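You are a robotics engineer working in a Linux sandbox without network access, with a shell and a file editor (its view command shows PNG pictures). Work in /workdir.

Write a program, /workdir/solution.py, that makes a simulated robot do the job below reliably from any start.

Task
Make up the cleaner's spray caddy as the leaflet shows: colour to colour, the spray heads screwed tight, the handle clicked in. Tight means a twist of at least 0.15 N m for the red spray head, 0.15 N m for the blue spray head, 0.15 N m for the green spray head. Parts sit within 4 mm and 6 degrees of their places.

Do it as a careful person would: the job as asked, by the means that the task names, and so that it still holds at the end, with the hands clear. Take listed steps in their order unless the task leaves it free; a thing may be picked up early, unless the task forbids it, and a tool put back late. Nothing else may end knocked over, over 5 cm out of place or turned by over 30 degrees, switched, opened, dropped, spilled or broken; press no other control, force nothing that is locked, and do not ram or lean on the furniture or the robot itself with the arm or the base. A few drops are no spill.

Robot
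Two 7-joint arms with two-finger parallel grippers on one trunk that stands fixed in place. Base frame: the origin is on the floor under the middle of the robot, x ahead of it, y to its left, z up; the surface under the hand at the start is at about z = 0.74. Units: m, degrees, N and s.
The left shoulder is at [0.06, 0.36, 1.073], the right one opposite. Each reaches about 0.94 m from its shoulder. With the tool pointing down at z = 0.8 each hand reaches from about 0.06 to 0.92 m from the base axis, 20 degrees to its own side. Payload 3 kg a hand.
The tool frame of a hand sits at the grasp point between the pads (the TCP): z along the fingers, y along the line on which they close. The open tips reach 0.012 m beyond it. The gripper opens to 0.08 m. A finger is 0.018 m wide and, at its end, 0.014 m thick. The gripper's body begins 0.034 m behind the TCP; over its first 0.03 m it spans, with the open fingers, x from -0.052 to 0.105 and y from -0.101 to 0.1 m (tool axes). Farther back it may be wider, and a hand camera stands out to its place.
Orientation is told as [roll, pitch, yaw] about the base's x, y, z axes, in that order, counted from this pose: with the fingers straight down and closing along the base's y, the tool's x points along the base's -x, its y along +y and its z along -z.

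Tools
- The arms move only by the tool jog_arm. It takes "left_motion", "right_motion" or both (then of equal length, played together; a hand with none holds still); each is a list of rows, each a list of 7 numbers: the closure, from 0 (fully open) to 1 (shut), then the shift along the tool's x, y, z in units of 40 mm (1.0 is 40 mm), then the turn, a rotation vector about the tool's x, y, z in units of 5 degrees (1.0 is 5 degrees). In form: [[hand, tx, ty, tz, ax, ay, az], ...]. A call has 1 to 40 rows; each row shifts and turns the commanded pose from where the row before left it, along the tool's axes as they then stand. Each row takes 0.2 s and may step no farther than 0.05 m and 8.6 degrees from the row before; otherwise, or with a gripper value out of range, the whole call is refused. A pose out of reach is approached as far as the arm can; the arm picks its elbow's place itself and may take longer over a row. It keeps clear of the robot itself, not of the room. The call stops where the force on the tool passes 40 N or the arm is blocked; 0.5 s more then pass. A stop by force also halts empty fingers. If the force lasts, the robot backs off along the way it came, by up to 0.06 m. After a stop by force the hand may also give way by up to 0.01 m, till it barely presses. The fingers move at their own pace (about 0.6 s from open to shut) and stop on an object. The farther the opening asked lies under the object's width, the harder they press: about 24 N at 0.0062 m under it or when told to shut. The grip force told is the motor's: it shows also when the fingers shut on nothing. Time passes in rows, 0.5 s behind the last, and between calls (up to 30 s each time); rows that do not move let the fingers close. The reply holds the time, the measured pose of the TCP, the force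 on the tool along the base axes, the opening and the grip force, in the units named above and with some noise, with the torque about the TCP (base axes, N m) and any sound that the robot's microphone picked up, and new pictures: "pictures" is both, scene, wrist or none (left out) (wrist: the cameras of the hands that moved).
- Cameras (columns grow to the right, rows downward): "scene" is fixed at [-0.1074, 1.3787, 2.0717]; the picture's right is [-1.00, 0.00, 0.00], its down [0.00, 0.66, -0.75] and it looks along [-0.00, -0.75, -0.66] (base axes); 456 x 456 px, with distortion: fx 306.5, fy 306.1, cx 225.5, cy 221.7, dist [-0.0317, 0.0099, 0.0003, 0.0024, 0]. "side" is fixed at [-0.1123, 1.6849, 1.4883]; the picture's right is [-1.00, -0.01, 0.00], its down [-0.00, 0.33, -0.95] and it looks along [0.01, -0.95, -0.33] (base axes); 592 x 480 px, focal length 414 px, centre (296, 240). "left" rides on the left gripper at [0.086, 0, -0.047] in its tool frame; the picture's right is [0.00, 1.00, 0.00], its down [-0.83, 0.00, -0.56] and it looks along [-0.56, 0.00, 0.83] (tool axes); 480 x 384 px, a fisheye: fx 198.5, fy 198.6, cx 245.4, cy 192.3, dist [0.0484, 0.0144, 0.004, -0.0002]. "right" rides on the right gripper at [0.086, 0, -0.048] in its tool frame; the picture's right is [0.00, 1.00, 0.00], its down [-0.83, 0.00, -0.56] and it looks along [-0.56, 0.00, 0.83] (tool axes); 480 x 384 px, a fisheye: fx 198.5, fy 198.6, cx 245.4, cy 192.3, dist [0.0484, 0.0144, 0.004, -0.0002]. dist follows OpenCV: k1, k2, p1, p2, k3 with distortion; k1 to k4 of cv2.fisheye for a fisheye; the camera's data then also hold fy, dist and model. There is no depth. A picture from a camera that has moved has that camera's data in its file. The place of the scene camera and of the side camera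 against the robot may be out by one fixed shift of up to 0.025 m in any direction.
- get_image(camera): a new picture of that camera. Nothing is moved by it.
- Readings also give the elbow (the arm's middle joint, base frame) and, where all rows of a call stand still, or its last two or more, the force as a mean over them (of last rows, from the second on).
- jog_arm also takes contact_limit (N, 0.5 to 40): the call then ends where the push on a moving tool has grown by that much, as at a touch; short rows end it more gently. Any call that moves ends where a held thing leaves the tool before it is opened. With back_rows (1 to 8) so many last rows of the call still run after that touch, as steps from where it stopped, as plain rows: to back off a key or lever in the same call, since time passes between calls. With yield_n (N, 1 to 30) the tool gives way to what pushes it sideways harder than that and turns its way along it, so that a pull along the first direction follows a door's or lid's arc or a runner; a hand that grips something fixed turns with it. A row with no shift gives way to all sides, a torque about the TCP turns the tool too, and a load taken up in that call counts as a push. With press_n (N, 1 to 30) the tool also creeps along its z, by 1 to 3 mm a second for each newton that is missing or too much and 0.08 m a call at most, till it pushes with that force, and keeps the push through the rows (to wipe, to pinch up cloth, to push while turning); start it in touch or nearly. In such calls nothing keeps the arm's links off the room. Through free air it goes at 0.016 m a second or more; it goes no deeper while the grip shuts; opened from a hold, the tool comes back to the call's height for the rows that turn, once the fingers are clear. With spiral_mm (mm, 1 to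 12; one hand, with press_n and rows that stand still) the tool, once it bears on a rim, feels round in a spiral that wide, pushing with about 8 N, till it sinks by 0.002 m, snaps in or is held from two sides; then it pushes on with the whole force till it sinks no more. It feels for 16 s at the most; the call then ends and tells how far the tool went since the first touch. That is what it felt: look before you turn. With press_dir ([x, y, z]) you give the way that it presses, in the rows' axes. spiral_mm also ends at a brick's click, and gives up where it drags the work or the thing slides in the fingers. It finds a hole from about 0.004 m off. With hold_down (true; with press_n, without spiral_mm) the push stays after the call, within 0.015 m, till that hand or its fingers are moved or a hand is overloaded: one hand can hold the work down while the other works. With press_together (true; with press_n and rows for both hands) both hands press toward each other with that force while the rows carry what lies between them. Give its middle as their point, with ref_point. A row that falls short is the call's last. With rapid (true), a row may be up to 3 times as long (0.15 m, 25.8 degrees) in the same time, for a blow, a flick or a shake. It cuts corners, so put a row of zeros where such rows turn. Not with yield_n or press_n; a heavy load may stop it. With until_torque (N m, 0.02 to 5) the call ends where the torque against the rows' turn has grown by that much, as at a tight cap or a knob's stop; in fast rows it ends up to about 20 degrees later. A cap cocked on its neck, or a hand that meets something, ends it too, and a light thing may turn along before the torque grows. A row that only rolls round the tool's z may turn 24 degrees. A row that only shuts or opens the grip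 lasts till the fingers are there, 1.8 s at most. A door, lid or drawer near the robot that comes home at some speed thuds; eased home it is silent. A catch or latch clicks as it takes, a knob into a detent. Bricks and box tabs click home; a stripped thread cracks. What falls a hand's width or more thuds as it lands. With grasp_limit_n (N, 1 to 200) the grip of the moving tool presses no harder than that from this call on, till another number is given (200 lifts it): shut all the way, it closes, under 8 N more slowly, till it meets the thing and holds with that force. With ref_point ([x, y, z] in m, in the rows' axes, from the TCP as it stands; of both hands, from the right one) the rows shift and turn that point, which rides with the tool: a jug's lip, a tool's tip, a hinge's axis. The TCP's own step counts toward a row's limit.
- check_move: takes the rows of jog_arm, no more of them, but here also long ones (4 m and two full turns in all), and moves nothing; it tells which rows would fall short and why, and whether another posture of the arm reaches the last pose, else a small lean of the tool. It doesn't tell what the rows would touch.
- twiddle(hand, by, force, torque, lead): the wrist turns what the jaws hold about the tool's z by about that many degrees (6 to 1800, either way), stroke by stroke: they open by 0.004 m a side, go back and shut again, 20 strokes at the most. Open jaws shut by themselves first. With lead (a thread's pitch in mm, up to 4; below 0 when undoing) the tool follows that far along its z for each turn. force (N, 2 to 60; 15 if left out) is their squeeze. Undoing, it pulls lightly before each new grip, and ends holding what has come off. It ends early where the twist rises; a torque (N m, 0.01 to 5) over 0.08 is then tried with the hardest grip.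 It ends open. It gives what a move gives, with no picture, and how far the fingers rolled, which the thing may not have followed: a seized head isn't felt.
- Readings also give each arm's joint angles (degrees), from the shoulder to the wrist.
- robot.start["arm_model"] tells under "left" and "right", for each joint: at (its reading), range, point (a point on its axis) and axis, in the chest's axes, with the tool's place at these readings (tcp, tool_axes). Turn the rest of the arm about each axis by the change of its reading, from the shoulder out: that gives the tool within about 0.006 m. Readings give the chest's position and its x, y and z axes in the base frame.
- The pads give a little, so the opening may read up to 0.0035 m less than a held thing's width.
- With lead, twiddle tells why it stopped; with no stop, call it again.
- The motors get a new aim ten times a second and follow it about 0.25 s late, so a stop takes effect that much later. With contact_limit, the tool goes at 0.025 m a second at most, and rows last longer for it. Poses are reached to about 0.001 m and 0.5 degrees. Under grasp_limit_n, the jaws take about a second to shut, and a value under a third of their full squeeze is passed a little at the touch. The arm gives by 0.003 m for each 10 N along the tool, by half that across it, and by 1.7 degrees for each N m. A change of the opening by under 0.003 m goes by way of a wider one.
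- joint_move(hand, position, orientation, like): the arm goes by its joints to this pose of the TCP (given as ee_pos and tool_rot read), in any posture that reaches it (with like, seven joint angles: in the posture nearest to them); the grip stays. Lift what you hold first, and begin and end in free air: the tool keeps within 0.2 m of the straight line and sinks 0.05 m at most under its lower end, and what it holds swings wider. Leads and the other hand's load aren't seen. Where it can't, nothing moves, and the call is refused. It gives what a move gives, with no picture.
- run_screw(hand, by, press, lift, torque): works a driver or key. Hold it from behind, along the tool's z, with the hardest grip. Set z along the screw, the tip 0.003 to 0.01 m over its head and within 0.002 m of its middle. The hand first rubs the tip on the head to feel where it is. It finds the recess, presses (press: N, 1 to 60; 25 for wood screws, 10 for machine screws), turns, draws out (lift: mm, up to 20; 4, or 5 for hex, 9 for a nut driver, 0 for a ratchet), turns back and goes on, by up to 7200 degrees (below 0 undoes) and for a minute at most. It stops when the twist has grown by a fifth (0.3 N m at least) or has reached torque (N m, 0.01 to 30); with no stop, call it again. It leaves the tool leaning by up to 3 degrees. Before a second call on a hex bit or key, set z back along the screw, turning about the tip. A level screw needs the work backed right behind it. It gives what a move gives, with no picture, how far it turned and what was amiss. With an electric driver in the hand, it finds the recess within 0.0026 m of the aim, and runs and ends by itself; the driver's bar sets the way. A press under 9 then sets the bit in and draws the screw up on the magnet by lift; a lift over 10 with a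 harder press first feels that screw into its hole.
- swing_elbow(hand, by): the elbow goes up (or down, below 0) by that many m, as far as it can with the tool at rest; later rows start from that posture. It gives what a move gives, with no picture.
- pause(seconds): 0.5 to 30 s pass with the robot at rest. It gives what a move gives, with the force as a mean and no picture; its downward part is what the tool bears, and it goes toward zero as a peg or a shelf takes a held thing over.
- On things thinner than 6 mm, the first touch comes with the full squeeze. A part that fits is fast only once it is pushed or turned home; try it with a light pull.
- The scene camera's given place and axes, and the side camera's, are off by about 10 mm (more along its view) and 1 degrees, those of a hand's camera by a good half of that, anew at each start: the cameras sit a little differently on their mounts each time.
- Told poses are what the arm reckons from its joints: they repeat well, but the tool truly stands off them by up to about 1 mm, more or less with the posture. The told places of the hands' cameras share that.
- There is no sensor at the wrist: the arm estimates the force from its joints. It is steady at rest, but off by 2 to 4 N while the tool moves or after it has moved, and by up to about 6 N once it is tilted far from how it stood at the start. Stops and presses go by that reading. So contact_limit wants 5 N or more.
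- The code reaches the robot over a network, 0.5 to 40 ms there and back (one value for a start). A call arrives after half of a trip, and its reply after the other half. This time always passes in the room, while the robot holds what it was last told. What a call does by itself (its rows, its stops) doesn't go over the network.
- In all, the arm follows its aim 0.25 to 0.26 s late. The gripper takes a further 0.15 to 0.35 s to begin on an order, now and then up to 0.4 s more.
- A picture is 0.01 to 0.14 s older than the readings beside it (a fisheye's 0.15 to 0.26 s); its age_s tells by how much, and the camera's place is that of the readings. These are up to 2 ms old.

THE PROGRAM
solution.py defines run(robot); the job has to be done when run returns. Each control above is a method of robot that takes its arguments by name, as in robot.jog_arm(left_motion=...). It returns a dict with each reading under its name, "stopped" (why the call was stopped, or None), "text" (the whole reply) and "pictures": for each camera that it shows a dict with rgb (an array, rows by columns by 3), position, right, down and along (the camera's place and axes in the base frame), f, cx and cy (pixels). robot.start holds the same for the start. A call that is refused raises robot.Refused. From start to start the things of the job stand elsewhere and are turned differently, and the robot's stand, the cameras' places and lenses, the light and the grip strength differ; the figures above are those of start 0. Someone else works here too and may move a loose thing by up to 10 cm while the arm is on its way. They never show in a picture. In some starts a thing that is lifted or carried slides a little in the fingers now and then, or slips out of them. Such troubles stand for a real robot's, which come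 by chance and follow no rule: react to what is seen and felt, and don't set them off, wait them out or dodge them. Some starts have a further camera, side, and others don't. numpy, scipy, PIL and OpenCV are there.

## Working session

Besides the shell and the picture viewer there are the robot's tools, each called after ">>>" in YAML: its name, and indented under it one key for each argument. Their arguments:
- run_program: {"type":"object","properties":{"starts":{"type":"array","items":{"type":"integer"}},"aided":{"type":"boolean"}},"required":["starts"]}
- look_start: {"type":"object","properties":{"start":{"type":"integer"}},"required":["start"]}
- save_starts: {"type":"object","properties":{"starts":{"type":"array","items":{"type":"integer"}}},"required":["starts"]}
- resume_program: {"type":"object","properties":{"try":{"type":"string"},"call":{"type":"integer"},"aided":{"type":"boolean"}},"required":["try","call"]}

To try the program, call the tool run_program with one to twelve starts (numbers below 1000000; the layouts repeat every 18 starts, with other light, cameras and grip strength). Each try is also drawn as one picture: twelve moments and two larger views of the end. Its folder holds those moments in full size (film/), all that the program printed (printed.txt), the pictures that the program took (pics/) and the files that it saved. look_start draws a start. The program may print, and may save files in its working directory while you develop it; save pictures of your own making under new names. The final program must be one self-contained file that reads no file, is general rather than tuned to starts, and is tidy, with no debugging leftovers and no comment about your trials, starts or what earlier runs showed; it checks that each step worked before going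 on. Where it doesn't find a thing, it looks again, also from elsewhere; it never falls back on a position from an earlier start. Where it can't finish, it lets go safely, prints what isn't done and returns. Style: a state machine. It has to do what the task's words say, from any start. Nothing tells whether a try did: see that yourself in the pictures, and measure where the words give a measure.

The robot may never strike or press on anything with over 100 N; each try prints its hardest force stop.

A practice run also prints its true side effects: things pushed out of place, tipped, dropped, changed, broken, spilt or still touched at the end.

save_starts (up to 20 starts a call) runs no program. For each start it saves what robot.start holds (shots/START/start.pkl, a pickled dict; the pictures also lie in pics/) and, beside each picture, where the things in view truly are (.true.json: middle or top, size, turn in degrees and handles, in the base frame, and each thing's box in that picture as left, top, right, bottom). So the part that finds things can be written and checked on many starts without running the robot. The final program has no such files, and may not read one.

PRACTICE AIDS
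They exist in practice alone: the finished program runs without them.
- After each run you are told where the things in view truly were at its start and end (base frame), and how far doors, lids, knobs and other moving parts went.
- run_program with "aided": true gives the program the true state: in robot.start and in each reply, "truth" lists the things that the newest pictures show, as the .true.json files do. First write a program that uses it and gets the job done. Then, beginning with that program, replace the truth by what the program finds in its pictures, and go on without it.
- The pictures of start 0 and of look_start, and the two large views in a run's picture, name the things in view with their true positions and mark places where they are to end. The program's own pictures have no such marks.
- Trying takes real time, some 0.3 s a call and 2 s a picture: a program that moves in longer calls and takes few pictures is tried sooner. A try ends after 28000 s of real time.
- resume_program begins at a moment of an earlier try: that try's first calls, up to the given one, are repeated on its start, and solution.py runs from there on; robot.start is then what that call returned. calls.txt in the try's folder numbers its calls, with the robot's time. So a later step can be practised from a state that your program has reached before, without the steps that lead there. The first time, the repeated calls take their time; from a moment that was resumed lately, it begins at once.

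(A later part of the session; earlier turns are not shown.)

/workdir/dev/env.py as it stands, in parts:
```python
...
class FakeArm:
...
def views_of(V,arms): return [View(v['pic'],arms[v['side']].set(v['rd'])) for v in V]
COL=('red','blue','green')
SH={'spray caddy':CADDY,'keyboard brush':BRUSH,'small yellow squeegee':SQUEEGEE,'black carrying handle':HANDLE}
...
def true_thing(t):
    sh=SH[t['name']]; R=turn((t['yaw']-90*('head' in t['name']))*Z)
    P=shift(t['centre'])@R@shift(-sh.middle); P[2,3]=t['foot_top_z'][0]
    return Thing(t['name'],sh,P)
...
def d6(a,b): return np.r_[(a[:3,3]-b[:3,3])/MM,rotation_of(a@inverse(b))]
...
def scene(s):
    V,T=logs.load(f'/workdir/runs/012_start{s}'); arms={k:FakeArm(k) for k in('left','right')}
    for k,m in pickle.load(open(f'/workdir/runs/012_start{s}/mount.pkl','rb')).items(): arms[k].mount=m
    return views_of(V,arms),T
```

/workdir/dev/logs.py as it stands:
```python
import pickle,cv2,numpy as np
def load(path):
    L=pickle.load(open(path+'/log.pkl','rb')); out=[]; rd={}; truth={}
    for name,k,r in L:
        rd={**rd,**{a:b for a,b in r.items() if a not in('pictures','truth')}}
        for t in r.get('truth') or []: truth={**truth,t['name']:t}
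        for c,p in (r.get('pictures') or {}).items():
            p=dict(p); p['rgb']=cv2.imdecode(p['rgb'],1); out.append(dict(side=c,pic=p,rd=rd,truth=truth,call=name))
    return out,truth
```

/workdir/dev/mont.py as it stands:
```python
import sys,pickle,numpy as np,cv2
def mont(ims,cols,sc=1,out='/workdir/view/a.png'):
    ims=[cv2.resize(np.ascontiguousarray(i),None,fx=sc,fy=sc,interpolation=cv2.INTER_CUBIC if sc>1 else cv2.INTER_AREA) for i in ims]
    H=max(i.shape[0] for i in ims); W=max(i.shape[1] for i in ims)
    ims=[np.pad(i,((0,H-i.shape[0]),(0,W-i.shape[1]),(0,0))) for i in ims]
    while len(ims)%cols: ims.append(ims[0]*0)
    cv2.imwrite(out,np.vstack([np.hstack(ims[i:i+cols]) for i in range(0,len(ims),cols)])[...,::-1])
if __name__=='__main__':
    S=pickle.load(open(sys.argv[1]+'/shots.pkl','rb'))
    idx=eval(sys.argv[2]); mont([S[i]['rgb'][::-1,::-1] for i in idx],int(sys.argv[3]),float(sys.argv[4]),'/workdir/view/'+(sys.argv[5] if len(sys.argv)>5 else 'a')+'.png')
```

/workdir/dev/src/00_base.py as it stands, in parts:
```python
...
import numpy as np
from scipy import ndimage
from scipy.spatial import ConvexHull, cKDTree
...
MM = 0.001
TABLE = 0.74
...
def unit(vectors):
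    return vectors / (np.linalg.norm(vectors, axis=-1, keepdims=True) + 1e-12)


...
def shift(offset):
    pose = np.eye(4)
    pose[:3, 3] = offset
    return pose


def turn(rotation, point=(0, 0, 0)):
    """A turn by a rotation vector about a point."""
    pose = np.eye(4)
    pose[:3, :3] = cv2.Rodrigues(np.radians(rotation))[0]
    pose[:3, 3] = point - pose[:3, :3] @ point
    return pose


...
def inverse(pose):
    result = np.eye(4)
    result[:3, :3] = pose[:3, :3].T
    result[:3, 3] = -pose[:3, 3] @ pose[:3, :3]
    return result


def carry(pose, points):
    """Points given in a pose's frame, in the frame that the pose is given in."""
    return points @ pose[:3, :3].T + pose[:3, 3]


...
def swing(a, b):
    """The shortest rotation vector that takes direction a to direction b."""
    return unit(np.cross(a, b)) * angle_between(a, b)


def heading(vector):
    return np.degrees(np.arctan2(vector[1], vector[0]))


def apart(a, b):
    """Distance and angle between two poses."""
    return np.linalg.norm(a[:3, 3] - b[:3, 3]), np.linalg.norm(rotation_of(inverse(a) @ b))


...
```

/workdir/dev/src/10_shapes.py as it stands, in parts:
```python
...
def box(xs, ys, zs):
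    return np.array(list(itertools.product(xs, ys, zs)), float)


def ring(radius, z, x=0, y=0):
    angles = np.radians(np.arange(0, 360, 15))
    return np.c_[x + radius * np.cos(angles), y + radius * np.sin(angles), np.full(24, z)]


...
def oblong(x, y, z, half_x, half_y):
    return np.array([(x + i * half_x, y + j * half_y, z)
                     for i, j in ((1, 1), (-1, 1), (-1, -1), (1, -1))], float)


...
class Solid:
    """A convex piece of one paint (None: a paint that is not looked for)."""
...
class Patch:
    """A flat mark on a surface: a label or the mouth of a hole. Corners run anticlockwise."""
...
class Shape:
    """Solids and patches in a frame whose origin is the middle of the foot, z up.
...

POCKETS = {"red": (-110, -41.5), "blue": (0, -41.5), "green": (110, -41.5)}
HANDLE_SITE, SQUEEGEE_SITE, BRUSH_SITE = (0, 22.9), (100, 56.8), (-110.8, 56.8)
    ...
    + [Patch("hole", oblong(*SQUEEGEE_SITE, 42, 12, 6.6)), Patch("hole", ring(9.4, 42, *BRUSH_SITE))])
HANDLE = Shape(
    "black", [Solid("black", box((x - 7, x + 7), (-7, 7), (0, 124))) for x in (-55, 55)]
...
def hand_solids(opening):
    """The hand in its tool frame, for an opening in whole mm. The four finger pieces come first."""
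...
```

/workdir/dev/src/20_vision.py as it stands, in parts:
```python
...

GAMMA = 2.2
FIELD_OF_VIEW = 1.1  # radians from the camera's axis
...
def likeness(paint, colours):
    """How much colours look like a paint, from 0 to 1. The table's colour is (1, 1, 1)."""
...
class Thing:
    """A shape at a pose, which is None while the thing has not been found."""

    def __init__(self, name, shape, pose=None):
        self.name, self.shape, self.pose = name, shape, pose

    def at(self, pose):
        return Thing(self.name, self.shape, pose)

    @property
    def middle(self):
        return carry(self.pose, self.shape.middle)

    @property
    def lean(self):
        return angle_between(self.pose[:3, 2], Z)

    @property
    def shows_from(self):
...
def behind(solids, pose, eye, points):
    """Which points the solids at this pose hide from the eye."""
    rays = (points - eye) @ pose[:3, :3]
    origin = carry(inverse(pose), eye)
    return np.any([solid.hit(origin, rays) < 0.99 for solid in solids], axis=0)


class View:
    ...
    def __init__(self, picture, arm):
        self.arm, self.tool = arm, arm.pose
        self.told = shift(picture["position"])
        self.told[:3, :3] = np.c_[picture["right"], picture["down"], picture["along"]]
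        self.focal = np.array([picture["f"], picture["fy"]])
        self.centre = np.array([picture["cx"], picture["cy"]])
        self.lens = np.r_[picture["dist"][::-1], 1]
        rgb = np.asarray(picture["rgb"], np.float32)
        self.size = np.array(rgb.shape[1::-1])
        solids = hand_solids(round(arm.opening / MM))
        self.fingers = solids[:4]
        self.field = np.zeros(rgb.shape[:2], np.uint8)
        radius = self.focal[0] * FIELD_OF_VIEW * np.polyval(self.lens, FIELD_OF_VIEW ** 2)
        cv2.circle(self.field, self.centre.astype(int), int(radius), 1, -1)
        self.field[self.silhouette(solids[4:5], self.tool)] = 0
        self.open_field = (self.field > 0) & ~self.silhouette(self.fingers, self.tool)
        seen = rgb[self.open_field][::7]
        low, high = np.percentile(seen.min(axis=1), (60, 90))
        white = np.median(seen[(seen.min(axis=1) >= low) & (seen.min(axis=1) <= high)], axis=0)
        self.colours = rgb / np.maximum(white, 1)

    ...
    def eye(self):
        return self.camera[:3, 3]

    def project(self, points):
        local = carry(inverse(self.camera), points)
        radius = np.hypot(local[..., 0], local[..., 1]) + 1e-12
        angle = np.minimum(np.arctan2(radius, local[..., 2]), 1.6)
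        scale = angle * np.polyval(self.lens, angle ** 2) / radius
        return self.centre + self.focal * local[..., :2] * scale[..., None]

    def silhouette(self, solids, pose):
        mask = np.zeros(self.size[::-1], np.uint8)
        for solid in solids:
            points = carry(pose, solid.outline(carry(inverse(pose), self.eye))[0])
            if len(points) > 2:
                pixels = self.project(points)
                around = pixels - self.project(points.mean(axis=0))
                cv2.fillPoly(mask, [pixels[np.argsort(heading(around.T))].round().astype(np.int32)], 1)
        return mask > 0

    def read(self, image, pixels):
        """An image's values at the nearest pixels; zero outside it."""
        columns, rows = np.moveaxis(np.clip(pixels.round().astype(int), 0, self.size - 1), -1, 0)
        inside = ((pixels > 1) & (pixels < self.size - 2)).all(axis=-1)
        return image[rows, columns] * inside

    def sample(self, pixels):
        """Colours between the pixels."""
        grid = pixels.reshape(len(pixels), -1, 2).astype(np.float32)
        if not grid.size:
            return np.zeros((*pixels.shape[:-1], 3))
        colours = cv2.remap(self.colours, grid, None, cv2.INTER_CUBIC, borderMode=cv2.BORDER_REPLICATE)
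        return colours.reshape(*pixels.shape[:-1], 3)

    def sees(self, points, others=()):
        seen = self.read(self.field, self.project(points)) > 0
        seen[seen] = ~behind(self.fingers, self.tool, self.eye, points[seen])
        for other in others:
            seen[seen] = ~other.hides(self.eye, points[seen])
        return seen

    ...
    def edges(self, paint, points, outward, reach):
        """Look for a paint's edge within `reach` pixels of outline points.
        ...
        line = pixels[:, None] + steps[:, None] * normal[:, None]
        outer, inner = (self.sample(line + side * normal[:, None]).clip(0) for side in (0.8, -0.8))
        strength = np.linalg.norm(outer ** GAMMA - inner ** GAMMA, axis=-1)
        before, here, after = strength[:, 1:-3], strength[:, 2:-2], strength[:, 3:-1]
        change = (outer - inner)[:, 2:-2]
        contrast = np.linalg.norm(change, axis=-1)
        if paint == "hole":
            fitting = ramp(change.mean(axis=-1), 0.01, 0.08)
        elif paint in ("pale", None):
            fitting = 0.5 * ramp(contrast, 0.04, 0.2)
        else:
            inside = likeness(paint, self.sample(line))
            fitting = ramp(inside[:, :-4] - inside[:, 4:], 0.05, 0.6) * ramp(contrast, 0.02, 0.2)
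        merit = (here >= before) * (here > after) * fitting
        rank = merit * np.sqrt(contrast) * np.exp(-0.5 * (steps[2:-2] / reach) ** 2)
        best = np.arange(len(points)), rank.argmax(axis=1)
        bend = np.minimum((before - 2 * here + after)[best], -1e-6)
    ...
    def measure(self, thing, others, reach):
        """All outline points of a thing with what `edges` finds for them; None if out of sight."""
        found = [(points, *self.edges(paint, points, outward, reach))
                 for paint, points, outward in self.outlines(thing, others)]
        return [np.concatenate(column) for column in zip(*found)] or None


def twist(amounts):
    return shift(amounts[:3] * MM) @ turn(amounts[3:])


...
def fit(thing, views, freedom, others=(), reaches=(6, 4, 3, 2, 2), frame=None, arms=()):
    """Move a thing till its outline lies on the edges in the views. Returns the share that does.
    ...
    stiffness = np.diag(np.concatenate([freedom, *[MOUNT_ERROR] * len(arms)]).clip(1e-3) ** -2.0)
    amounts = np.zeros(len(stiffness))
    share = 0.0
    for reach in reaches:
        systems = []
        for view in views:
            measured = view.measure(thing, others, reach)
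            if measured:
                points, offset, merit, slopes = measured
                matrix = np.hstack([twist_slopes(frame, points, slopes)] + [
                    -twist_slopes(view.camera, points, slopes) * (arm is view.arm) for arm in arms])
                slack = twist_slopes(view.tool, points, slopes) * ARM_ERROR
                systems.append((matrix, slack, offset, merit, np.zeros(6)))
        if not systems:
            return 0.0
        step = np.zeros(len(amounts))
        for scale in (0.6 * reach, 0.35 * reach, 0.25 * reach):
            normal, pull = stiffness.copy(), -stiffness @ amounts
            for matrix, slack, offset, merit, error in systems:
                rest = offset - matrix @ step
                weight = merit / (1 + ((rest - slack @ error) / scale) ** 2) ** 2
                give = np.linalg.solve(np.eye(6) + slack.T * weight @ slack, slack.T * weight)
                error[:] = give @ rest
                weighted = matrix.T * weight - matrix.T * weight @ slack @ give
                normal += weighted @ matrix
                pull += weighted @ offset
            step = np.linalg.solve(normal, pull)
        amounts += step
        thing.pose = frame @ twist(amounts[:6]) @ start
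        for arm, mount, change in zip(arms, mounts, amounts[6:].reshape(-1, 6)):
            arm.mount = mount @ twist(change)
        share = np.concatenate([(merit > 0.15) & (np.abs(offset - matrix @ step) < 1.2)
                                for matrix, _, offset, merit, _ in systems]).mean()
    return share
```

```bash
cd /workdir && python3 - <<'E'
p='dev/src/10_shapes.py'; s=open(p).read()
a=s.index('POCKETS = '); b=s.index('HANDLE = Shape')
s=s[:a]+'''POCKETS = {"red": (-110, -41), "blue": (0, -41), "green": (110, -41)}
HANDLE_SITE, SQUEEGEE_SITE, BRUSH_SITE = (0, 23), (100, 57), (-110, 57)
CADDY = Shape(
    "grey", [Solid("grey", box((-155, 155), (-75, 75), (0, 42)), spacing=5)],
    [Patch("hole", oblong(x, y, 42, 27.4, 27.4), spacing=5) for x, y in POCKETS.values()]
    + [Patch("hole", oblong(x, HANDLE_SITE[1], 42, 7.9, 7.9)) for x in (-55, 55)]
    + [Patch("hole", oblong(*SQUEEGEE_SITE, 42, 12.5, 7.2)), Patch("hole", ring(10, 42, *BRUSH_SITE))])
'''+s[b:]
open(p,'w').write(s)

p='dev/src/20_vision.py'; s=open(p).read()
a=s.index('        solids = hand_solids(round'); b=s.index('        seen = rgb[self.open_field]')
s=s[:a]+'''        self.hand = hand_solids(round(arm.opening / MM))
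        self.mask_hand()
'''+s[b:]
s=s.replace('''    @property
    def camera(self):''','''    def mask_hand(self):
        """Mark the pixels that the gripper's body leaves free, and those that the fingers do too."""
        self.field = np.zeros(self.size[::-1], np.uint8)
        radius = self.focal[0] * FIELD_OF_VIEW * np.polyval(self.lens, FIELD_OF_VIEW ** 2)
        cv2.circle(self.field, self.centre.astype(int), int(radius), 1, -1)
        self.field[self.silhouette(self.hand[4:5], self.tool, 3)] = 0
        self.open_field = (self.field > 0) & ~self.silhouette(self.hand[:4], self.tool, 3)

    @property
    def camera(self):''')
s=s.replace("def silhouette(self, solids, pose):","def silhouette(self, solids, pose, margin):").replace("        return mask > 0\n","        return cv2.dilate(mask, None, iterations=margin) > 0\n").replace("behind(self.fingers,","behind(self.hand[:4],")
open(p,'w').write(s)
E
cat > dev/src/30_search.py <<'E'
# ------------------------------------------------------------------------------------ search

SEARCH_AREA = ((0.22, 1.05), (-0.6, 0.6))
ON_TABLE = np.array([10, 10, 0, 0, 0, 10])
GOOD_MATCH = 0.5


def lattice(*axes):
    return np.stack(np.meshgrid(*axes, indexing="ij"), axis=-1)


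class Evidence:
    """What the views say for and against a paint at points, leaving out what is known."""

    def __init__(self, paint, views, others):
        self.views, self.maps = views, []
        for view in views:
            alike = likeness(paint, view.colours)
            yes, no = alike * view.open_field, (1 - alike) * view.open_field
            for other in others:
                covered = view.silhouette(other.shape.solids, other.pose, 2)
                no[covered] = 0
                if other.shape.key == paint or (paint, other.shape.key) == ("black", "grey"):
                    yes[covered] = 0
            self.maps.append((yes, no))

    def votes(self, points, normals=None):
        tally = np.zeros((2, *points.shape[:-1]))
        for view, maps in zip(self.views, self.maps):
            pixels = view.project(points)
            facing = 1 if normals is None else (unit(view.eye - points) * normals).sum(axis=-1).clip(0)
            tally += [view.read(image, pixels) * facing for image in maps]
        return tally

    def spots(self, shape, count):
        """The places where most of the paint is."""
        pitch = 8 * MM
        heights = np.arange(TABLE + pitch, TABLE + shape.height + 2 * pitch, pitch)
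        points = lattice(*(np.arange(*span, pitch) for span in SEARCH_AREA), heights)
        yes, no = self.votes(points)
        density = ndimage.gaussian_filter((yes / (yes + no + 1)) ** 3, max(1, shape.radius / 0.05))
        peaks = (density == ndimage.maximum_filter(density, (9, 9, 25))) & (density > 0.003)
        return points[peaks][np.argsort(-density[peaks])[:count]]

    def cover(self, shape, poses):
        """For each pose, how much of the shape's key paint is seen where it should be."""
        chosen = np.flatnonzero(shape.paints == shape.key)
        chosen = chosen[::len(chosen) // 70 + 1]
        turns = poses[:, :3, :3].transpose(0, 2, 1)
        yes, no = self.votes(shape.skin[chosen] @ turns + poses[:, None, :3, 3],
                             shape.normals[chosen] @ turns).mean(axis=-1)
        return yes / (yes + no + 0.05)


def guesses(shape, spot, evidence):
    """Rough poses of a shape near a spot, each with its cover, the likeliest first."""
    painted = shape.skin[shape.paints == shape.key].mean(axis=0)
    poses = []
    for rest in shape.rests:
        span = (shape.period or 1) if rest is shape.rests[0] else 360
        for yaw in range(0, span, 30):
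            pose = turn(yaw * Z) @ rest
            poses.append(shift([*(spot - carry(pose, painted))[:2], TABLE]) @ pose)
    poses = np.array(poses)
    steps = np.vstack([np.zeros(6), np.eye(6)[[0, 1, 2, 5]], -np.eye(6)[[0, 1, 2, 5]]])
    for size in (12, 12, 12, 8, 8, 8, 5, 5, 5, 3, 3, 3):
        changes = np.array([twist(step * size) for step in steps])
        frames = [shift(carry(pose, painted)) for pose in poses]
        tries = np.array([frame @ changes @ inverse(frame) @ pose for frame, pose in zip(frames, poses)])
        cover = evidence.cover(shape, tries.reshape(-1, 4, 4)).reshape(len(poses), -1)
        gap = (tries[..., 2, :3] @ shape.corners.T).min(axis=-1) + tries[..., 2, 3] - TABLE
        cover -= np.where(gap < -MM, 1, 1.5 * gap)
        order = np.argsort(-cover.max(axis=1))[:max(12, len(poses) * 3 // 4)]
        poses, cover = tries[order, cover[order].argmax(axis=1)], cover[order].max(axis=1)
    kept = []
    for pose, share in zip(poses, cover):
        if all(apart(pose, other)[1] > 20 for _, other in kept):
            kept.append((share, pose))
    return kept


def paint_share(thing, views, others):
    """How much of a thing's key paint shows where it should."""
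    painted = thing.shape.paints == thing.shape.key
    points = carry(thing.pose, thing.shape.skin[painted])
    normals = thing.shape.normals[painted] @ thing.pose[:3, :3].T
    found = []
    for view in views:
        facing = ((unit(view.eye - points) * normals).sum(axis=1) > 0.3) & (points[:, 2] > thing.shows_from)
        seen = points[facing][view.sees(points[facing] + MM * normals[facing], [thing, *others])]
        found += likeness(thing.shape.key, view.sample(view.project(seen))).tolist()
    return np.sum(found) / (len(found) + 3)


def match(thing, views, others, outline_share):
    """How well the views bear out a thing at its pose, from 0 to 1."""
    return min(1, outline_share / 0.8) * min(1, paint_share(thing, views, others) / 0.55)


def refine(thing, views, others):
    """Fit a thing closely to views from several sides, and say how well it matches."""
    shape = thing.shape
    share = fit(thing, views, [8, 8, 8, 4, 4, 8], others, (8, 6, 4, 3, 2))
    for rest in shape.rests:
        tilt = swing(thing.pose[:3, :3] @ rest[2, :3], Z)
        level = turn(tilt, thing.middle) @ thing.pose
        gap = carry(level, shape.corners)[:, 2].min() - TABLE
        if np.linalg.norm(tilt) < 4 and abs(gap) < 3 * MM and not thing.shows_from:
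            thing.pose = shift(-gap * Z) @ level
            share = fit(thing, views, [3, 3, 0.3, 0, 0, 3], others, (3, 2))
    return match(thing, views, others, share)


def search(thing, views, others):
    """Look for a thing all over the views. Returns the best match and its pose."""
    evidence = Evidence(thing.shape.key, views, others)
    rough = sorted((guess for spot in evidence.spots(thing.shape, 5)
                    for guess in guesses(thing.shape, spot, evidence)[:4]), key=lambda guess: -guess[0])
    best = 0.0, None
    for cover, pose in rough[:8]:
        if cover > max(0.2, 0.7 * rough[0][0]):
            trial = thing.at(pose)
            near = sorted((view for view in views if view.sees(trial.middle[None])[0]),
                          key=lambda view: np.linalg.norm(view.eye - trial.middle))[:6]
            score = refine(trial, near, others) + 0.1 * cover
            if score > best[0]:
                best = score, trial.pose
    return best


def low_clutter(views, things):
    """Points of the other low things on the table: the space through which no table is seen."""
    pitch = 5 * MM
    points = lattice(*(np.arange(*span, pitch) for span in SEARCH_AREA),
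                     TABLE + np.arange(pitch, 0.08, pitch)).reshape(-1, 3)
    seen, free = np.zeros((2, len(points)))
    for view in views:
        colours = cv2.GaussianBlur(view.colours, None, 0.8)
        light = colours.mean(axis=-1)
        tint = np.ptp(colours, axis=-1) / (light + 0.1)
        rough = cv2.morphologyEx(light, cv2.MORPH_GRADIENT, np.ones((3, 3))) > 0.12
        outlined = cv2.erode(cv2.dilate(rough.astype(np.uint8), None, iterations=3), None, iterations=5)
        table = (tint < 0.2) & (light > 0.45) & (outlined == 0)
        counts = view.open_field.copy()
        for thing in things:
            counts &= ~view.silhouette(thing.shape.solids, thing.pose, 3)
        pixels = view.project(points)
        seen += view.read(counts, pixels)
        free += view.read(counts & table, pixels)
        kept = free < 3
        points, seen, free = points[kept], seen[kept], free[kept]
    return points[(seen >= 3) & (free <= 0.15 * seen)]


def leaflets(views, things):
    """The leaflets that lean at the back of the table, found where their print agrees in all views."""
    pitch, length, lean = 6 * MM, 0.306, turn(-60 * Y)
    feet, sides = np.arange(0.65, 1.1, pitch), np.arange(-0.6, 0.8, pitch)
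    sheet = carry(lean, lattice(np.arange(0.02, 0.26, pitch), sides, [0])[:, :, 0])
    total, squares, count = np.zeros((3, len(feet), *sheet.shape[:2]))
    for view in views:
        light = view.colours.mean(axis=-1)
        ink = np.tanh(10 * (cv2.GaussianBlur(light, None, 1.5) - cv2.GaussianBlur(light, None, 5)))
        counts = view.open_field.copy()
        for thing in things:
            counts &= ~view.silhouette(thing.shape.solids, thing.pose, 3)
        pixels = view.project(sheet + lattice(feet, [0], [TABLE]))
        values = view.read(ink * counts, pixels)
        total, squares, count = total + values, squares + values ** 2, count + view.read(counts, pixels)
    shared, possible = (ndimage.uniform_filter1d(sums.sum(axis=1), 9, axis=1)
                        for sums in (total ** 2 - squares, (squares + 0.01 * count) * (count - 1).clip(0)))
    agreement = shared / (possible + 1)
    printed = ndimage.binary_closing(agreement.max(axis=0) > 0.35, np.ones(9))
    found = []
    for span, in ndimage.find_objects(ndimage.label(printed)[0]):
        if span.stop - span.start > 15:
            slope, foot = stats.siegelslopes(feet[agreement[:, span].argmax(axis=0)], sides[span])
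            ends = sides[span][[0, -1]] + (-0.015, 0.015)
            corners = carry(lean, box((0, length), ends, (-0.004, 0.002))) / MM
            found.append(Thing("leaflet", Shape("pale", [Solid("pale", corners, spacing=4)]),
                               shift([foot, 0, TABLE]) @ turn(-np.degrees(slope) * Z)))
    return found


E
sed -i 's/^from scipy import ndimage/from scipy import ndimage, stats/' dev/src/00_base.py
cat > dev/t5.py <<'E'
from env import *
order=['spray caddy']+[c+' label bottle' for c in COL]+[c+' spray head' for c in COL]+[c+' refill' for c in COL]+['black carrying handle','small yellow squeegee','keyboard brush']
ims=[]
for s in eval(sys.argv[1]):
    V,T=logs.load(f'/workdir/runs/012_start{s}'); arms={k:FakeArm(k) for k in('left','right')}
    vs=views_of(V,arms); found=[]; t0=time.time()
    c=Thing(order[0],CADDY); sc,c.pose=search(c,vs[2:8],[]); print('start',s,'caddy',round(sc,2),d6(c.pose,true_thing(T[c.name]).pose),round(time.time()-t0,1))
    print(fit(c,vs,[20,20,2,0,0,10],[],(14,10,6,4,3,2,2),arms=list(arms.values())),d6(c.pose,true_thing(T[c.name]).pose)); found.append(c)
    for v in vs: v.mask_hand()
    sv=vs[:8]+vs[12:18]
    for n in order[1:]:
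        t0=time.time(); t=Thing(n,SH[n]); sc,t.pose=search(t,sv,found)
        if t.pose is None: print('   ',n,'MISSING'); continue
        found.append(t); print('   ',n[:14],round(sc,2),(t.middle-T[n]['centre'])/MM,round(t.lean),T[n]['tilt'],round(time.time()-t0,1))
    pickle.dump(([(t.name,t.pose) for t in found]),open(f'/workdir/runs/012_start{s}/found.pkl','wb'))
E
python3 dev/t5.py "(2,12)"
```

```text
start 2 caddy 0.33 [   7.24   -7.23  -13.6    -1.29   -0.95 -173.61] 1.4
0.44367312142248205 [   1.94    0.13   -4.21   -1.38   -0.91 -179.97]
    red label bott 0.11 [ -0.44 -84.88 -43.85] 94 0 2.5
    blue label bot 0.09 [-204.76 -161.31  -43.78] 82 0 2.4
    green label bo 0.27 [102.55   8.64 -27.34] 95 0 3.2
    red spray head 0.56 [32.38  7.27 -5.92] 173 0 3.5
    blue spray hea 0.95 [ 1.1   0.32 -5.73] 97 97 3.0Traceback (most recent call last):
  File "/workdir/dev/t5.py", line 12, in <module>
    t0=time.time(); t=Thing(n,SH[n]); sc,t.pose=search(t,sv,found)
                                                ~~~~~~^^^^^^^^^^^^
  File "/workdir/dev/src/30_search.py", line 125, in search
    score = refine(trial, near, others) + 0.1 * cover
            ~~~~~~^^^^^^^^^^^^^^^^^^^^^
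  File "/workdir/dev/src/30_search.py", line 111, in refine
    return match(thing, views, others, share)
  File "/workdir/dev/src/30_search.py", line 97, in match
    return min(1, outline_share / 0.8) * min(1, paint_share(thing, views, others) / 0.55)
                                                ~~~~~~~~~~~^^^^^^^^^^^^^^^^^^^^^^
  File "/workdir/dev/src/30_search.py", line 91, in paint_share
    found += likeness(thing.shape.key, view.sample(view.project(seen))).tolist()
                                       ~~~~~~~~~~~^^^^^^^^^^^^^^^^^^^^
  File "/workdir/dev/src/20_vision.py", line 134, in sample
    grid = pixels.reshape(len(pixels), -1, 2).astype(np.float32)
           ~~~~~~~~~~~~~~^^^^^^^^^^^^^^^^^^^^
ValueError: cannot reshape array of size 0 into shape (0,newaxis,2)
```

```bash
cd /workdir && python3 - <<'E'
p='dev/src/20_vision.py'; s=open(p).read()
s=s.replace('''        grid = pixels.reshape(len(pixels), -1, 2).astype(np.float32)
        if not grid.size:
            return np.zeros((*pixels.shape[:-1], 3))
''','''        if not pixels.size:
            return np.zeros((*pixels.shape[:-1], 3))
        grid = pixels.reshape(len(pixels), -1, 2).astype(np.float32)
''')
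open(p,'w').write(s)
p='dev/src/30_search.py'; s=open(p).read()
s=s.replace('''def low_clutter(''','''def calibrate(caddy, views, arms):
    """Find the caddy together with how the cameras sit on the hands. Returns how well it matches."""
    evidence = Evidence(CADDY.key, views, ())
    rough = [guesses(CADDY, spot, evidence)[0] for spot in evidence.spots(CADDY, 2)]
    if not rough:
        return 0.0
    _, pose = max(rough, key=lambda guess: guess[0])
    results = []
    for half_turn in (0, 180):
        caddy.pose = shift([*pose[:2, 3], TABLE]) @ turn((heading(pose[:3, 0]) + half_turn) * Z)
        for arm in arms:
            arm.mount = np.eye(4)
        share = fit(caddy, views, [20, 20, 0.3, 0, 0, 10], (), (14, 10, 6, 4, 3, 2, 2), arms=arms)
        results.append((share, caddy.pose, [arm.mount for arm in arms]))
    share, caddy.pose, mounts = max(results, key=lambda result: result[0])
    for arm, mount in zip(arms, mounts):
        arm.mount = mount
    for view in views:
        view.mask_hand()
    return match(caddy, views, (), share)


def low_clutter(''')
open(p,'w').write(s)
p='dev/t5.py'; s=open(p).read()
a=s.index('    c=Thing(order[0]'); b=s.index('    sv=vs')
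s=s[:a]+'''    c=Thing(order[0],CADDY); sc=calibrate(c,vs,list(arms.values())); print('start',s,'caddy',round(sc,2),d6(c.pose,true_thing(T[c.name]).pose),round(time.time()-t0,1)); found.append(c)
'''+s[b:]
s=s.replace("found.append(t); print('   ',n[:14],round(sc,2),(t.middle-T[n]['centre'])/MM,round(t.lean),T[n]['tilt'],round(time.time()-t0,1))","found.append(t); e=np.linalg.norm(t.middle-T[n]['centre'])/MM; print(f' {n[0]}{n.split()[-1][:3]} {sc:.2f} {e:.1f}mm {t.lean-T[n][\"tilt\"]:.0f}',end='|')")
open(p,'w').write(s)
E
time python3 dev/t5.py "(2,5,11,12,13,15)"
```

```text
start 2 caddy 1 [ 1.05  0.31 -0.08 -0.   -0.    0.17] 2.9
 rbot 0.11 97.9mm 90| bbot 0.09 299.9mm 94| gbot 0.30 128.9mm 93| rhea 0.41 38.3mm 179| bhea 0.96 0.7mm -0| ghea 1.07 0.7mm 0| rref 1.08 1.7mm 1| bref 1.05 1.7mm 1| gref 1.08 0.9mm 1| bhan 0.16 556.4mm 89| ssqu 0.59 1.6mm 0| kbru 0.18 627.0mm 88|start 5 caddy 1 [-1.04 -0.06  0.1  -0.   -0.    0.25] 2.8
 rbot 1.07 0.8mm 0| bbot 1.06 1.1mm 0| gbot 1.05 1.0mm 0| rhea 1.09 0.9mm 0| bhea 1.08 1.3mm 0| ghea 1.08 0.7mm 0| rref 1.09 1.4mm 0| bref 0.26 68.5mm 85| gref 1.04 1.2mm 0| bhan 0.23 635.7mm 91| ssqu 0.61 1.0mm 1| kbru 0.23 605.2mm 90|start 11 caddy 1 [-0.42 -0.4  -0.05 -0.   -0.   -0.21] 2.8
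 rbot 1.03 0.7mm 0| bbot 0.49 107.6mm 95| gbot 1.08 0.9mm 0| rhea 1.08 0.4mm 0| bhea 0.18 275.6mm 0| ghea 1.09 0.8mm 0| rref 1.09 0.8mm 1| bref 1.07 0.8mm 1| gref 1.09 1.3mm 1| bhan 0.18 639.8mm 89| ssqu 0.58 1.7mm 0| kbru 0.19 628.1mm 88|start 12 caddy 1 [-1.55 -0.71 -0.05  0.    0.    0.02] 2.7
 rbot 0.29 251.9mm 92| bbot 0.93 1.2mm 0| gbot 0.97 1.4mm 0| rhea 0.76 362.2mm 97| bhea 1.08 1.4mm -0| ghea 1.08 1.2mm 0| rref 1.08 2.2mm 0| bref 1.08 1.8mm 1| gref 1.08 1.7mm 1| bhan 0.14 721.8mm 85| ssqu 0.58 1.8mm 0| kbru 0.20 677.2mm 88|start 13 caddy 1 [-0.81 -0.21  0.07  0.   -0.    0.15] 2.9
 rbot 0.34 516.4mm 97| bbot 0.36 401.0mm 86| gbot 0.35 261.8mm 90| rhea 0.76 5.4mm 5| bhea 1.07 1.2mm 0| ghea 1.04 370.3mm 97| rref 1.08 1.9mm 1| bref 1.07 1.6mm 1| gref 1.08 2.0mm 1| bhan 0.17 702.1mm 91| ssqu 0.67 1.4mm 0| kbru 0.24 858.0mm 88|start 15 caddy 1 [-0.07  0.88 -0.    0.   -0.    0.3 ] 2.9
 rbot 1.03 1.0mm 0| bbot 1.00 1.4mm 0| gbot 1.03 0.9mm 0| rhea 1.09 0.8mm 0| bhea 1.08 0.4mm 0| ghea 1.09 0.4mm 0| rref 1.08 1.7mm 1| bref 1.08 1.3mm 1| gref 1.09 0.5mm 0| bhan 0.22 751.6mm 92| ssqu 0.80 0.8mm 0| kbru 0.34 994.5mm 86|
real	3m18.497s
user	3m18.244s
sys	0m0.376s
```

```bash
cd /workdir && cat > dev/t6.py <<'E'
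from env import *
for s,n in ((13,'red label bottle'),(13,'green label bottle'),(2,'blue label bottle'),(12,'red label bottle'),(12,'black carrying handle'),(12,'keyboard brush'),(5,'blue refill')):
    vs,T=scene(s); sv=vs[:8]+vs[12:18]; tt=true_thing(T[n]); oth=[true_thing(T['spray caddy'])]
    if 'bottle' not in n: oth+=[true_thing(T[c+' label bottle']) for c in COL]
    ev=Evidence(tt.shape.key,sv,oth); print(s,n,tt.middle,'true cover',ev.cover(tt.shape,tt.pose[None]))
    for sp in ev.spots(tt.shape,5):
        print('    ',sp,[(round(c,2),int(tt.at(p).lean),int(np.linalg.norm(tt.at(p).middle-tt.middle)/MM)) for c,p in guesses(tt.shape,sp,ev)[:3]])
E
python3 dev/t6.py | sed 's/np.float64//g'
```

```text
13 red label bottle [ 0.76 -0.19  0.81] true cover [0.79]
     [0.42 0.22 0.78] [((0.75), 90, 523), ((0.73), 90, 544), ((0.72), 90, 543)]
     [ 0.67 -0.38  0.84] [((0.35), 0, 194), ((0.34), 0, 231), ((0.29), 0, 227)]
     [ 0.75 -0.18  0.8 ] [((0.67), 0, 1), ((0.67), 0, 5), ((0.4), 90, 26)]
     [ 0.55 -0.03  0.75] [((0.87), 90, 252), ((0.87), 90, 262), ((0.66), 90, 253)]
     [ 0.85 -0.34  0.8 ] [((0.19), 90, 154), ((0.16), 90, 163), ((0.14), 90, 178)]
13 green label bottle [ 0.48 -0.13  0.81] true cover [0.62]
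     [0.41 0.1  0.79] [((0.74), 90, 256), ((0.73), 90, 211), ((0.67), 90, 212)]
     [ 0.6  -0.38  0.84] [((0.37), 0, 299), ((0.34), 0, 310), ((0.31), 90, 264)]
     [ 0.54 -0.25  0.75] [((0.88), 90, 157), ((0.88), 90, 142), ((0.84), 90, 155)]
     [ 0.5  -0.13  0.82] [((0.71), 0, 0), ((0.33), 90, 41), ((0.29), 90, 37)]
     [ 0.54 -0.06  0.75] [((0.58), 90, 122), ((0.58), 90, 130), ((0.51), 90, 113)]
2 blue label bottle [0.75 0.25 0.81] true cover [0.51]
     [0.72 0.29 0.75] [((0.54), 90, 83), ((0.52), 90, 85), ((0.5), 90, 77)]
     [ 0.54 -0.18  0.84] [((0.25), 90, 466), ((0.24), 90, 488), ((0.23), 90, 475)]
     [0.52 0.1  0.75] [((0.87), 90, 258), ((0.87), 90, 284), ((0.81), 90, 271)]
     [0.7  0.15 0.88] [((0.13), 0, 75), ((0.09), 0, 85), ((0.07), 90, 83)]
     [ 0.86 -0.14  0.79] [((0.1), 90, 399), ((0.1), 90, 392), ((0.09), 90, 419)]
12 red label bottle [0.45 0.04 0.81] true cover [0.62]
     [0.64 0.17 0.78] [((0.91), 90, 234), ((0.85), 90, 254), ((0.84), 90, 238)]
     [ 0.77 -0.28  0.84] [((0.39), 0, 467), ((0.29), 0, 477), ((0.27), 90, 483)]
     [ 0.48 -0.18  0.75] [((0.86), 90, 195), ((0.84), 90, 205), ((0.4), 90, 226)]
     [0.47 0.03 0.81] [((0.55), 0, 6), ((0.31), 0, 19), ((0.29), 90, 27)]
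     [ 0.95 -0.17  0.79] [((0.13), 90, 571), ((0.12), 90, 523), ((0.11), 90, 562)]
12 black carrying handle [ 0.69 -0.36  0.82] true cover [0.58]
     [0.22 0.1  0.84] [((0.92), 89, 722), ((0.9), 0, 680), ((0.87), 0, 699)]
     [0.22 0.   0.8 ] [((0.88), 0, 610), ((0.83), 89, 625), ((0.79), 89, 612)]
     [ 0.22 -0.12  0.84] [((0.86), 0, 562), ((0.81), 89, 588), ((0.8), 89, 565)]
     [0.67 0.59 0.78] [((0.55), 0, 992), ((0.55), 0, 987), ((0.51), 89, 985)]
     [ 0.96 -0.2   0.8 ] [((0.31), 89, 325), ((0.29), 89, 332), ((0.27), 89, 306)]
12 keyboard brush [ 0.84 -0.28  0.81] true cover [0.59]
     [ 0.22 -0.01  0.8 ] [((0.98), 88, 766), ((0.98), 88, 749), ((0.98), 88, 755)]
     [0.22 0.16 0.82] [((0.97), 88, 836), ((0.97), 88, 830), ((0.97), 88, 826)]
     [ 0.22 -0.15  0.83] [((0.97), 88, 723), ((0.97), 88, 713), ((0.97), 88, 716)]
     [0.67 0.59 0.78] [((0.96), 88, 919), ((0.95), 88, 905), ((0.94), 88, 841)]
     [0.76 0.47 0.79] [((0.91), 88, 796), ((0.91), 88, 739), ((0.91), 88, 804)]
5 blue refill [ 0.54 -0.23  0.8 ] true cover [0.75]
     [0.6  0.38 0.75] [((0.98), 84, 636), ((0.98), 84, 575), ((0.97), 84, 604)]
     [ 0.54 -0.22  0.84] [((0.84), 84, 95), ((0.83), 84, 66), ((0.83), 84, 107)]
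     [ 0.54 -0.17  0.75] [((0.84), 84, 97), ((0.83), 84, 68), ((0.82), 84, 84)]
     [0.44 0.   0.75] [((0.66), 84, 224), ((0.54), 84, 269), ((0.51), 84, 256)]
     [0.58 0.14 0.87] [((0.09), 0, 371), ((0.0), 84, 405), ((0.0), 84, 399)]
```

```bash
cd /workdir && cat > dev/t7.py <<'E'
from env import *
vs,T=scene(13); c=true_thing(T['spray caddy']); fit(c,vs,ON_TABLE); ims=[]
g=np.stack(np.broadcast_arrays(np.arange(-160,160,1/4)[None],-75,np.arange(50,-10,-1/4)[:,None]),-1)*MM
for v in sorted(vs,key=lambda v:unit(v.eye-carry(c.pose,np.array([0,-.075,.02])))@c.pose[:3,1])[:4]:
    im=np.clip(v.sample(v.project(carry(c.pose,g)))*300,0,255).astype(np.uint8); im[::40,:]//=2; im[:,::40]//=2; ims.append(im)
mont(ims,1,.8)
E
python3 dev/t7.py
```

```text
(no output)
```

View /workdir/view/a.png

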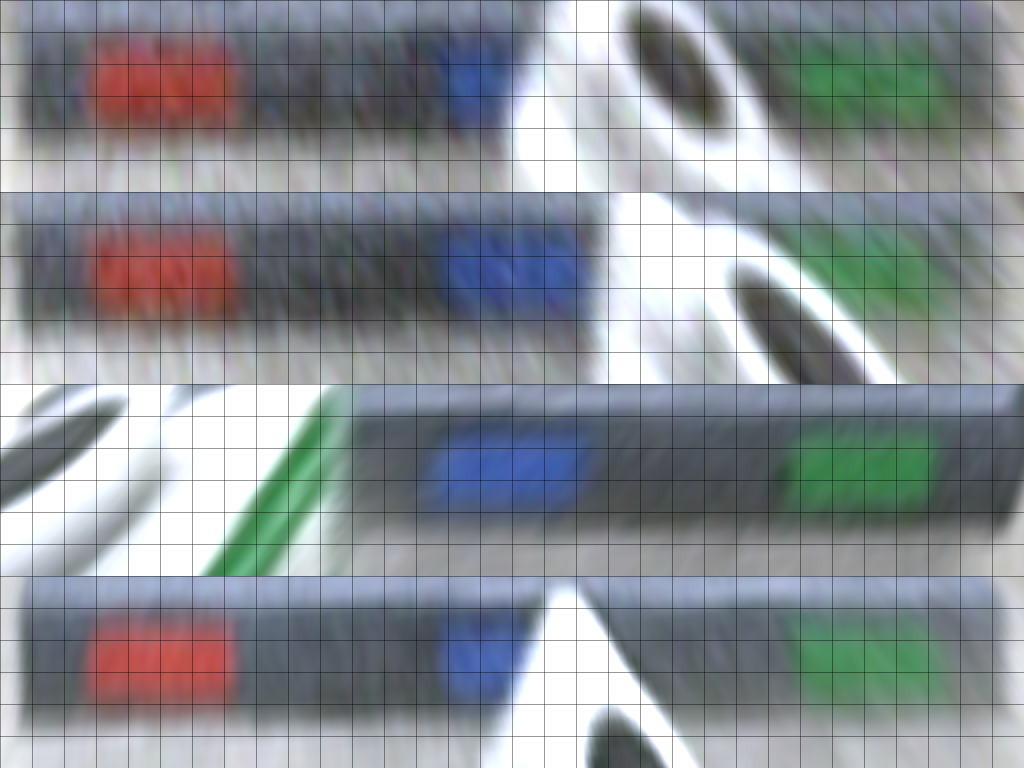

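```bash
cd /workdir && python3 - <<'E'
p='dev/src/10_shapes.py'; s=open(p).read()
s=s.replace('''Patch("hole", ring(10, 42, *BRUSH_SITE))])''','''Patch("hole", ring(10, 42, *BRUSH_SITE))]
    + [Patch(colour, carry(turn(90 * X), oblong(x, 23, 75, 23, 12)), spacing=6)
       for colour, (x, _) in POCKETS.items()])''')
open(p,'w').write(s)
p='dev/src/30_search.py'; s=open(p).read()
a=s.index('            alike = likeness(paint, view.colours)'); b=s.index('            self.maps.append')
s=s[:a]+'''            alike = likeness(paint, view.colours)
            yes, no = alike * view.open_field, (1 - alike) * view.open_field
            if paint == "black":  # the robot and the floor are dark too, but far bigger
                blobs, _ = ndimage.label(cv2.dilate(alike, None) > 0.3)
                cores = cv2.erode((blobs > 0).astype(np.uint8), None, iterations=14) > 0
                yes[np.isin(blobs, blobs[cores])] = no[np.isin(blobs, blobs[cores])] = 0
            for other in others:
                shape = other.shape
                no[view.silhouette(shape.solids, other.pose, 1)] *= 0.4
                same = [piece for piece in shape.solids + shape.patches
                        if paint in (shape.key, piece.paint) or (paint, piece.paint) == ("black", "grey")]
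                yes[view.silhouette(same, other.pose, 2)] = 0
'''+s[b:]
a=s.index('def guesses('); b=s.index('def paint_share')
s=s[:a]+'''def guesses(shape, rest, spot, evidence):
    """Rough poses of a shape in one rest near a spot, each with its cover, the likeliest first."""
    painted = shape.skin[shape.paints == shape.key].mean(axis=0)
    span = (shape.period or 1) if rest is shape.rests[0] else 360
    poses = [turn(yaw * Z) @ rest for yaw in range(0, span, 30)]
    poses = np.array([shift([*(spot - carry(pose, painted))[:2], TABLE]) @ pose for pose in poses])
    steps = np.vstack([np.zeros(6), np.eye(6)[[0, 1, 2, 5]], -np.eye(6)[[0, 1, 2, 5]]])
    for size in (16, 12, 12, 12, 8, 8, 8, 5, 5, 3, 3):
        changes = np.array([twist(step * size) for step in steps])
        frames = [shift(carry(pose, painted)) for pose in poses]
        tries = np.array([frame @ changes @ inverse(frame) @ pose for frame, pose in zip(frames, poses)])
        cover = evidence.cover(shape, tries.reshape(-1, 4, 4)).reshape(len(poses), -1)
        gap = (tries[..., 2, :3] @ shape.corners.T).min(axis=-1) + tries[..., 2, 3] - TABLE
        cover -= np.where(gap < -MM, 1, 1.5 * gap)
        order = np.argsort(-cover.max(axis=1))[:max(4, len(poses) - 2)]
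        poses, cover = tries[order, cover[order].argmax(axis=1)], cover[order].max(axis=1)
    kept = []
    for pose, share in zip(poses, cover):
        if share > 0.8 * cover[0] and all(apart(pose, other)[1] > 25 for _, other in kept):
            kept.append((share, pose))
    return kept[:2]


'''+s[b:]
a=s.index('def search('); b=s.index('def calibrate')
s=s[:a]+'''def search(thing, views, others):
    """Look for a thing all over the views, upright first. Returns the best match and its pose."""
    shape = thing.shape
    evidence = Evidence(shape.key, views, others)
    spots = evidence.spots(shape, 8)
    best = 0.0, None
    for rests in (shape.rests[:1], shape.rests[1:]):
        rough = [guess for spot in spots for rest in rests for guess in guesses(shape, rest, spot, evidence)]
        for cover, pose in sorted(rough, key=lambda guess: -guess[0])[:12]:
            trial = thing.at(pose)
            near = sorted((view for view in views if view.sees(trial.middle[None], others)[0]),
                          key=lambda view: np.linalg.norm(view.eye - trial.middle))[:6]
            if cover > 0.25 and len(near) > 1:
                score = refine(trial, near, others)
                if score > best[0]:
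                    best = score, trial.pose
            if best[0] > SURE_MATCH:
                return best
    return best


'''+s[b:]
s=s.replace("GOOD_MATCH = 0.5","GOOD_MATCH, SURE_MATCH = 0.5, 0.95")
s=s.replace("[guesses(CADDY, spot, evidence)[0] for spot in evidence.spots(CADDY, 2)]","[guess for spot in evidence.spots(CADDY, 2)\n             for guess in guesses(CADDY, CADDY.rests[0], spot, evidence)]")
open(p,'w').write(s)
p='dev/src/20_vision.py'; s=open(p).read()
s=s.replace('''        found = [(points, *self.edges(paint, points, outward, reach))
''','''        found = [(points, np.full(len(points), paint not in FAINT), *self.edges(paint, points, outward, reach))
''').replace('elif paint in ("pale", None):','elif paint in FAINT:').replace("GAMMA = 2.2",'FAINT = ("pale", None)  # paints that hardly stand out from the table\nGAMMA = 2.2')
s=s.replace("points, offset, merit, slopes = measured","points, bold, offset, merit, slopes = measured").replace("offset, merit, np.zeros(6)))","offset, merit, bold, np.zeros(6)))").replace("offset, merit, error in systems","offset, merit, _, error in systems")
s=s.replace('''        share = np.concatenate([(merit > 0.15) & (np.abs(offset - matrix @ step) < 1.2)
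                                for matrix, _, offset, merit, _ in systems]).mean()
''','''        met = np.concatenate([((merit > 0.15) & (np.abs(offset - matrix @ step - slack @ error) < 1.2))[bold]
                              for matrix, slack, offset, merit, bold, error in systems])
        share = met.sum() / (len(met) + 10)
''')
open(p,'w').write(s)
E
sed -i "s/print('start'/print('\\\\nstart'/" dev/t5.py; (python3 dev/t5.py "(2,5,11)" > /tmp/a.txt 2>&1 &  OMP_NUM_THREADS=1 python3 dev/t5.py "(12,13,15)" ; wait; cat /tmp/a.txt)
```

```text
start 12 caddy 1 [-1.55 -0.72 -0.05  0.    0.    0.02] 2.7
 rbot 0.95 1.1mm 0| bbot 0.97 1.2mm 0| gbot 1.00 1.4mm 0| rhea 1.00 1.0mm 0| bhea 1.00 1.4mm 0| ghea 0.73 4.6mm -7| rref 1.00 2.3mm 0| bref 1.00 1.7mm 1| gref 1.00 1.7mm 1| bhan 1.00 1.8mm 0| ssqu 0.56 1.7mm 0| kbru 1.00 2.3mm 0|
start 13 caddy 1 [-0.81 -0.21  0.07  0.   -0.    0.15] 2.7
 rbot 1.00 0.8mm 0| bbot 1.00 0.9mm 0| gbot 1.00 1.3mm 0| rhea 1.00 0.9mm 0| bhea 1.00 1.2mm 0| ghea 1.00 1.0mm 0| rref 1.00 1.9mm 1| bref 1.00 1.6mm 1| gref 1.00 2.1mm 1| bhan 1.00 1.6mm 0| ssqu 0.61 1.3mm 0| kbru 1.00 1.7mm 0|
start 15 caddy 0.24 [  25.93    3.     -0.01   -0.      0.   -151.08] 2.7
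 rbot 0.98 5.1mm 0| bbot 0.77 3.6mm 0| gbot 0.89 1.8mm 0| rhea 1.00 4.9mm 0| bhea 1.00 4.8mm 0| ghea 1.00 3.6mm 0| rref 1.00 5.7mm 2| bref 1.00 5.7mm 2| gref 1.00 5.9mm 1| bhan 1.00 6.7mm 1| ssqu 0.68 7.3mm 1| kbru 0.96 4.5mm 1|
start 2 caddy 1 [ 1.05  0.3  -0.07 -0.   -0.    0.17] 2.8
 rbot 1.00 1.2mm 0| bbot 0.41 92.2mm 89| gbot 1.00 0.7mm 0| rhea 0.54 26.3mm 5| bhea 0.19 97.0mm 72| ghea 1.00 0.7mm 0| rref 1.00 1.7mm 0| bref 0.94 1.7mm 1| gref 1.00 0.9mm 0| bhan 0.93 1.3mm 0| ssqu 0.54 1.5mm 0| kbru 1.00 1.3mm 0|
start 5 caddy 0.35 [-9.21  5.03  0.07 -0.    0.    6.64] 2.5
 rbot 0.77 6.0mm 0| bbot 0.75 4.3mm 0| gbot 0.43 8.4mm 0| rhea 0.60 2.0mm 0| bhea 0.34 23.5mm 1| ghea 0.78 8.2mm 0| rref 0.56 7.6mm 4| bref 0.37 5.1mm 1| gref 0.50 6.1mm 2| bhan 0.66 5.8mm 0| ssqu 0.24 11.9mm 2| kbru 0.63 6.7mm 1|
start 11 caddy 1 [-0.42 -0.41 -0.05 -0.   -0.   -0.21] 2.8
 rbot 0.94 0.7mm 0| bbot 0.94 1.0mm 0| gbot 1.00 0.9mm 0| rhea 1.00 0.4mm 0| bhea 1.00 1.0mm -0| ghea 1.00 0.8mm 0| rref 1.00 0.9mm 1| bref 0.97 0.7mm 1| gref 1.00 1.3mm 1| bhan 1.00 1.1mm 0| ssqu 0.54 1.8mm 0| kbru 1.00 1.3mm 0|
```

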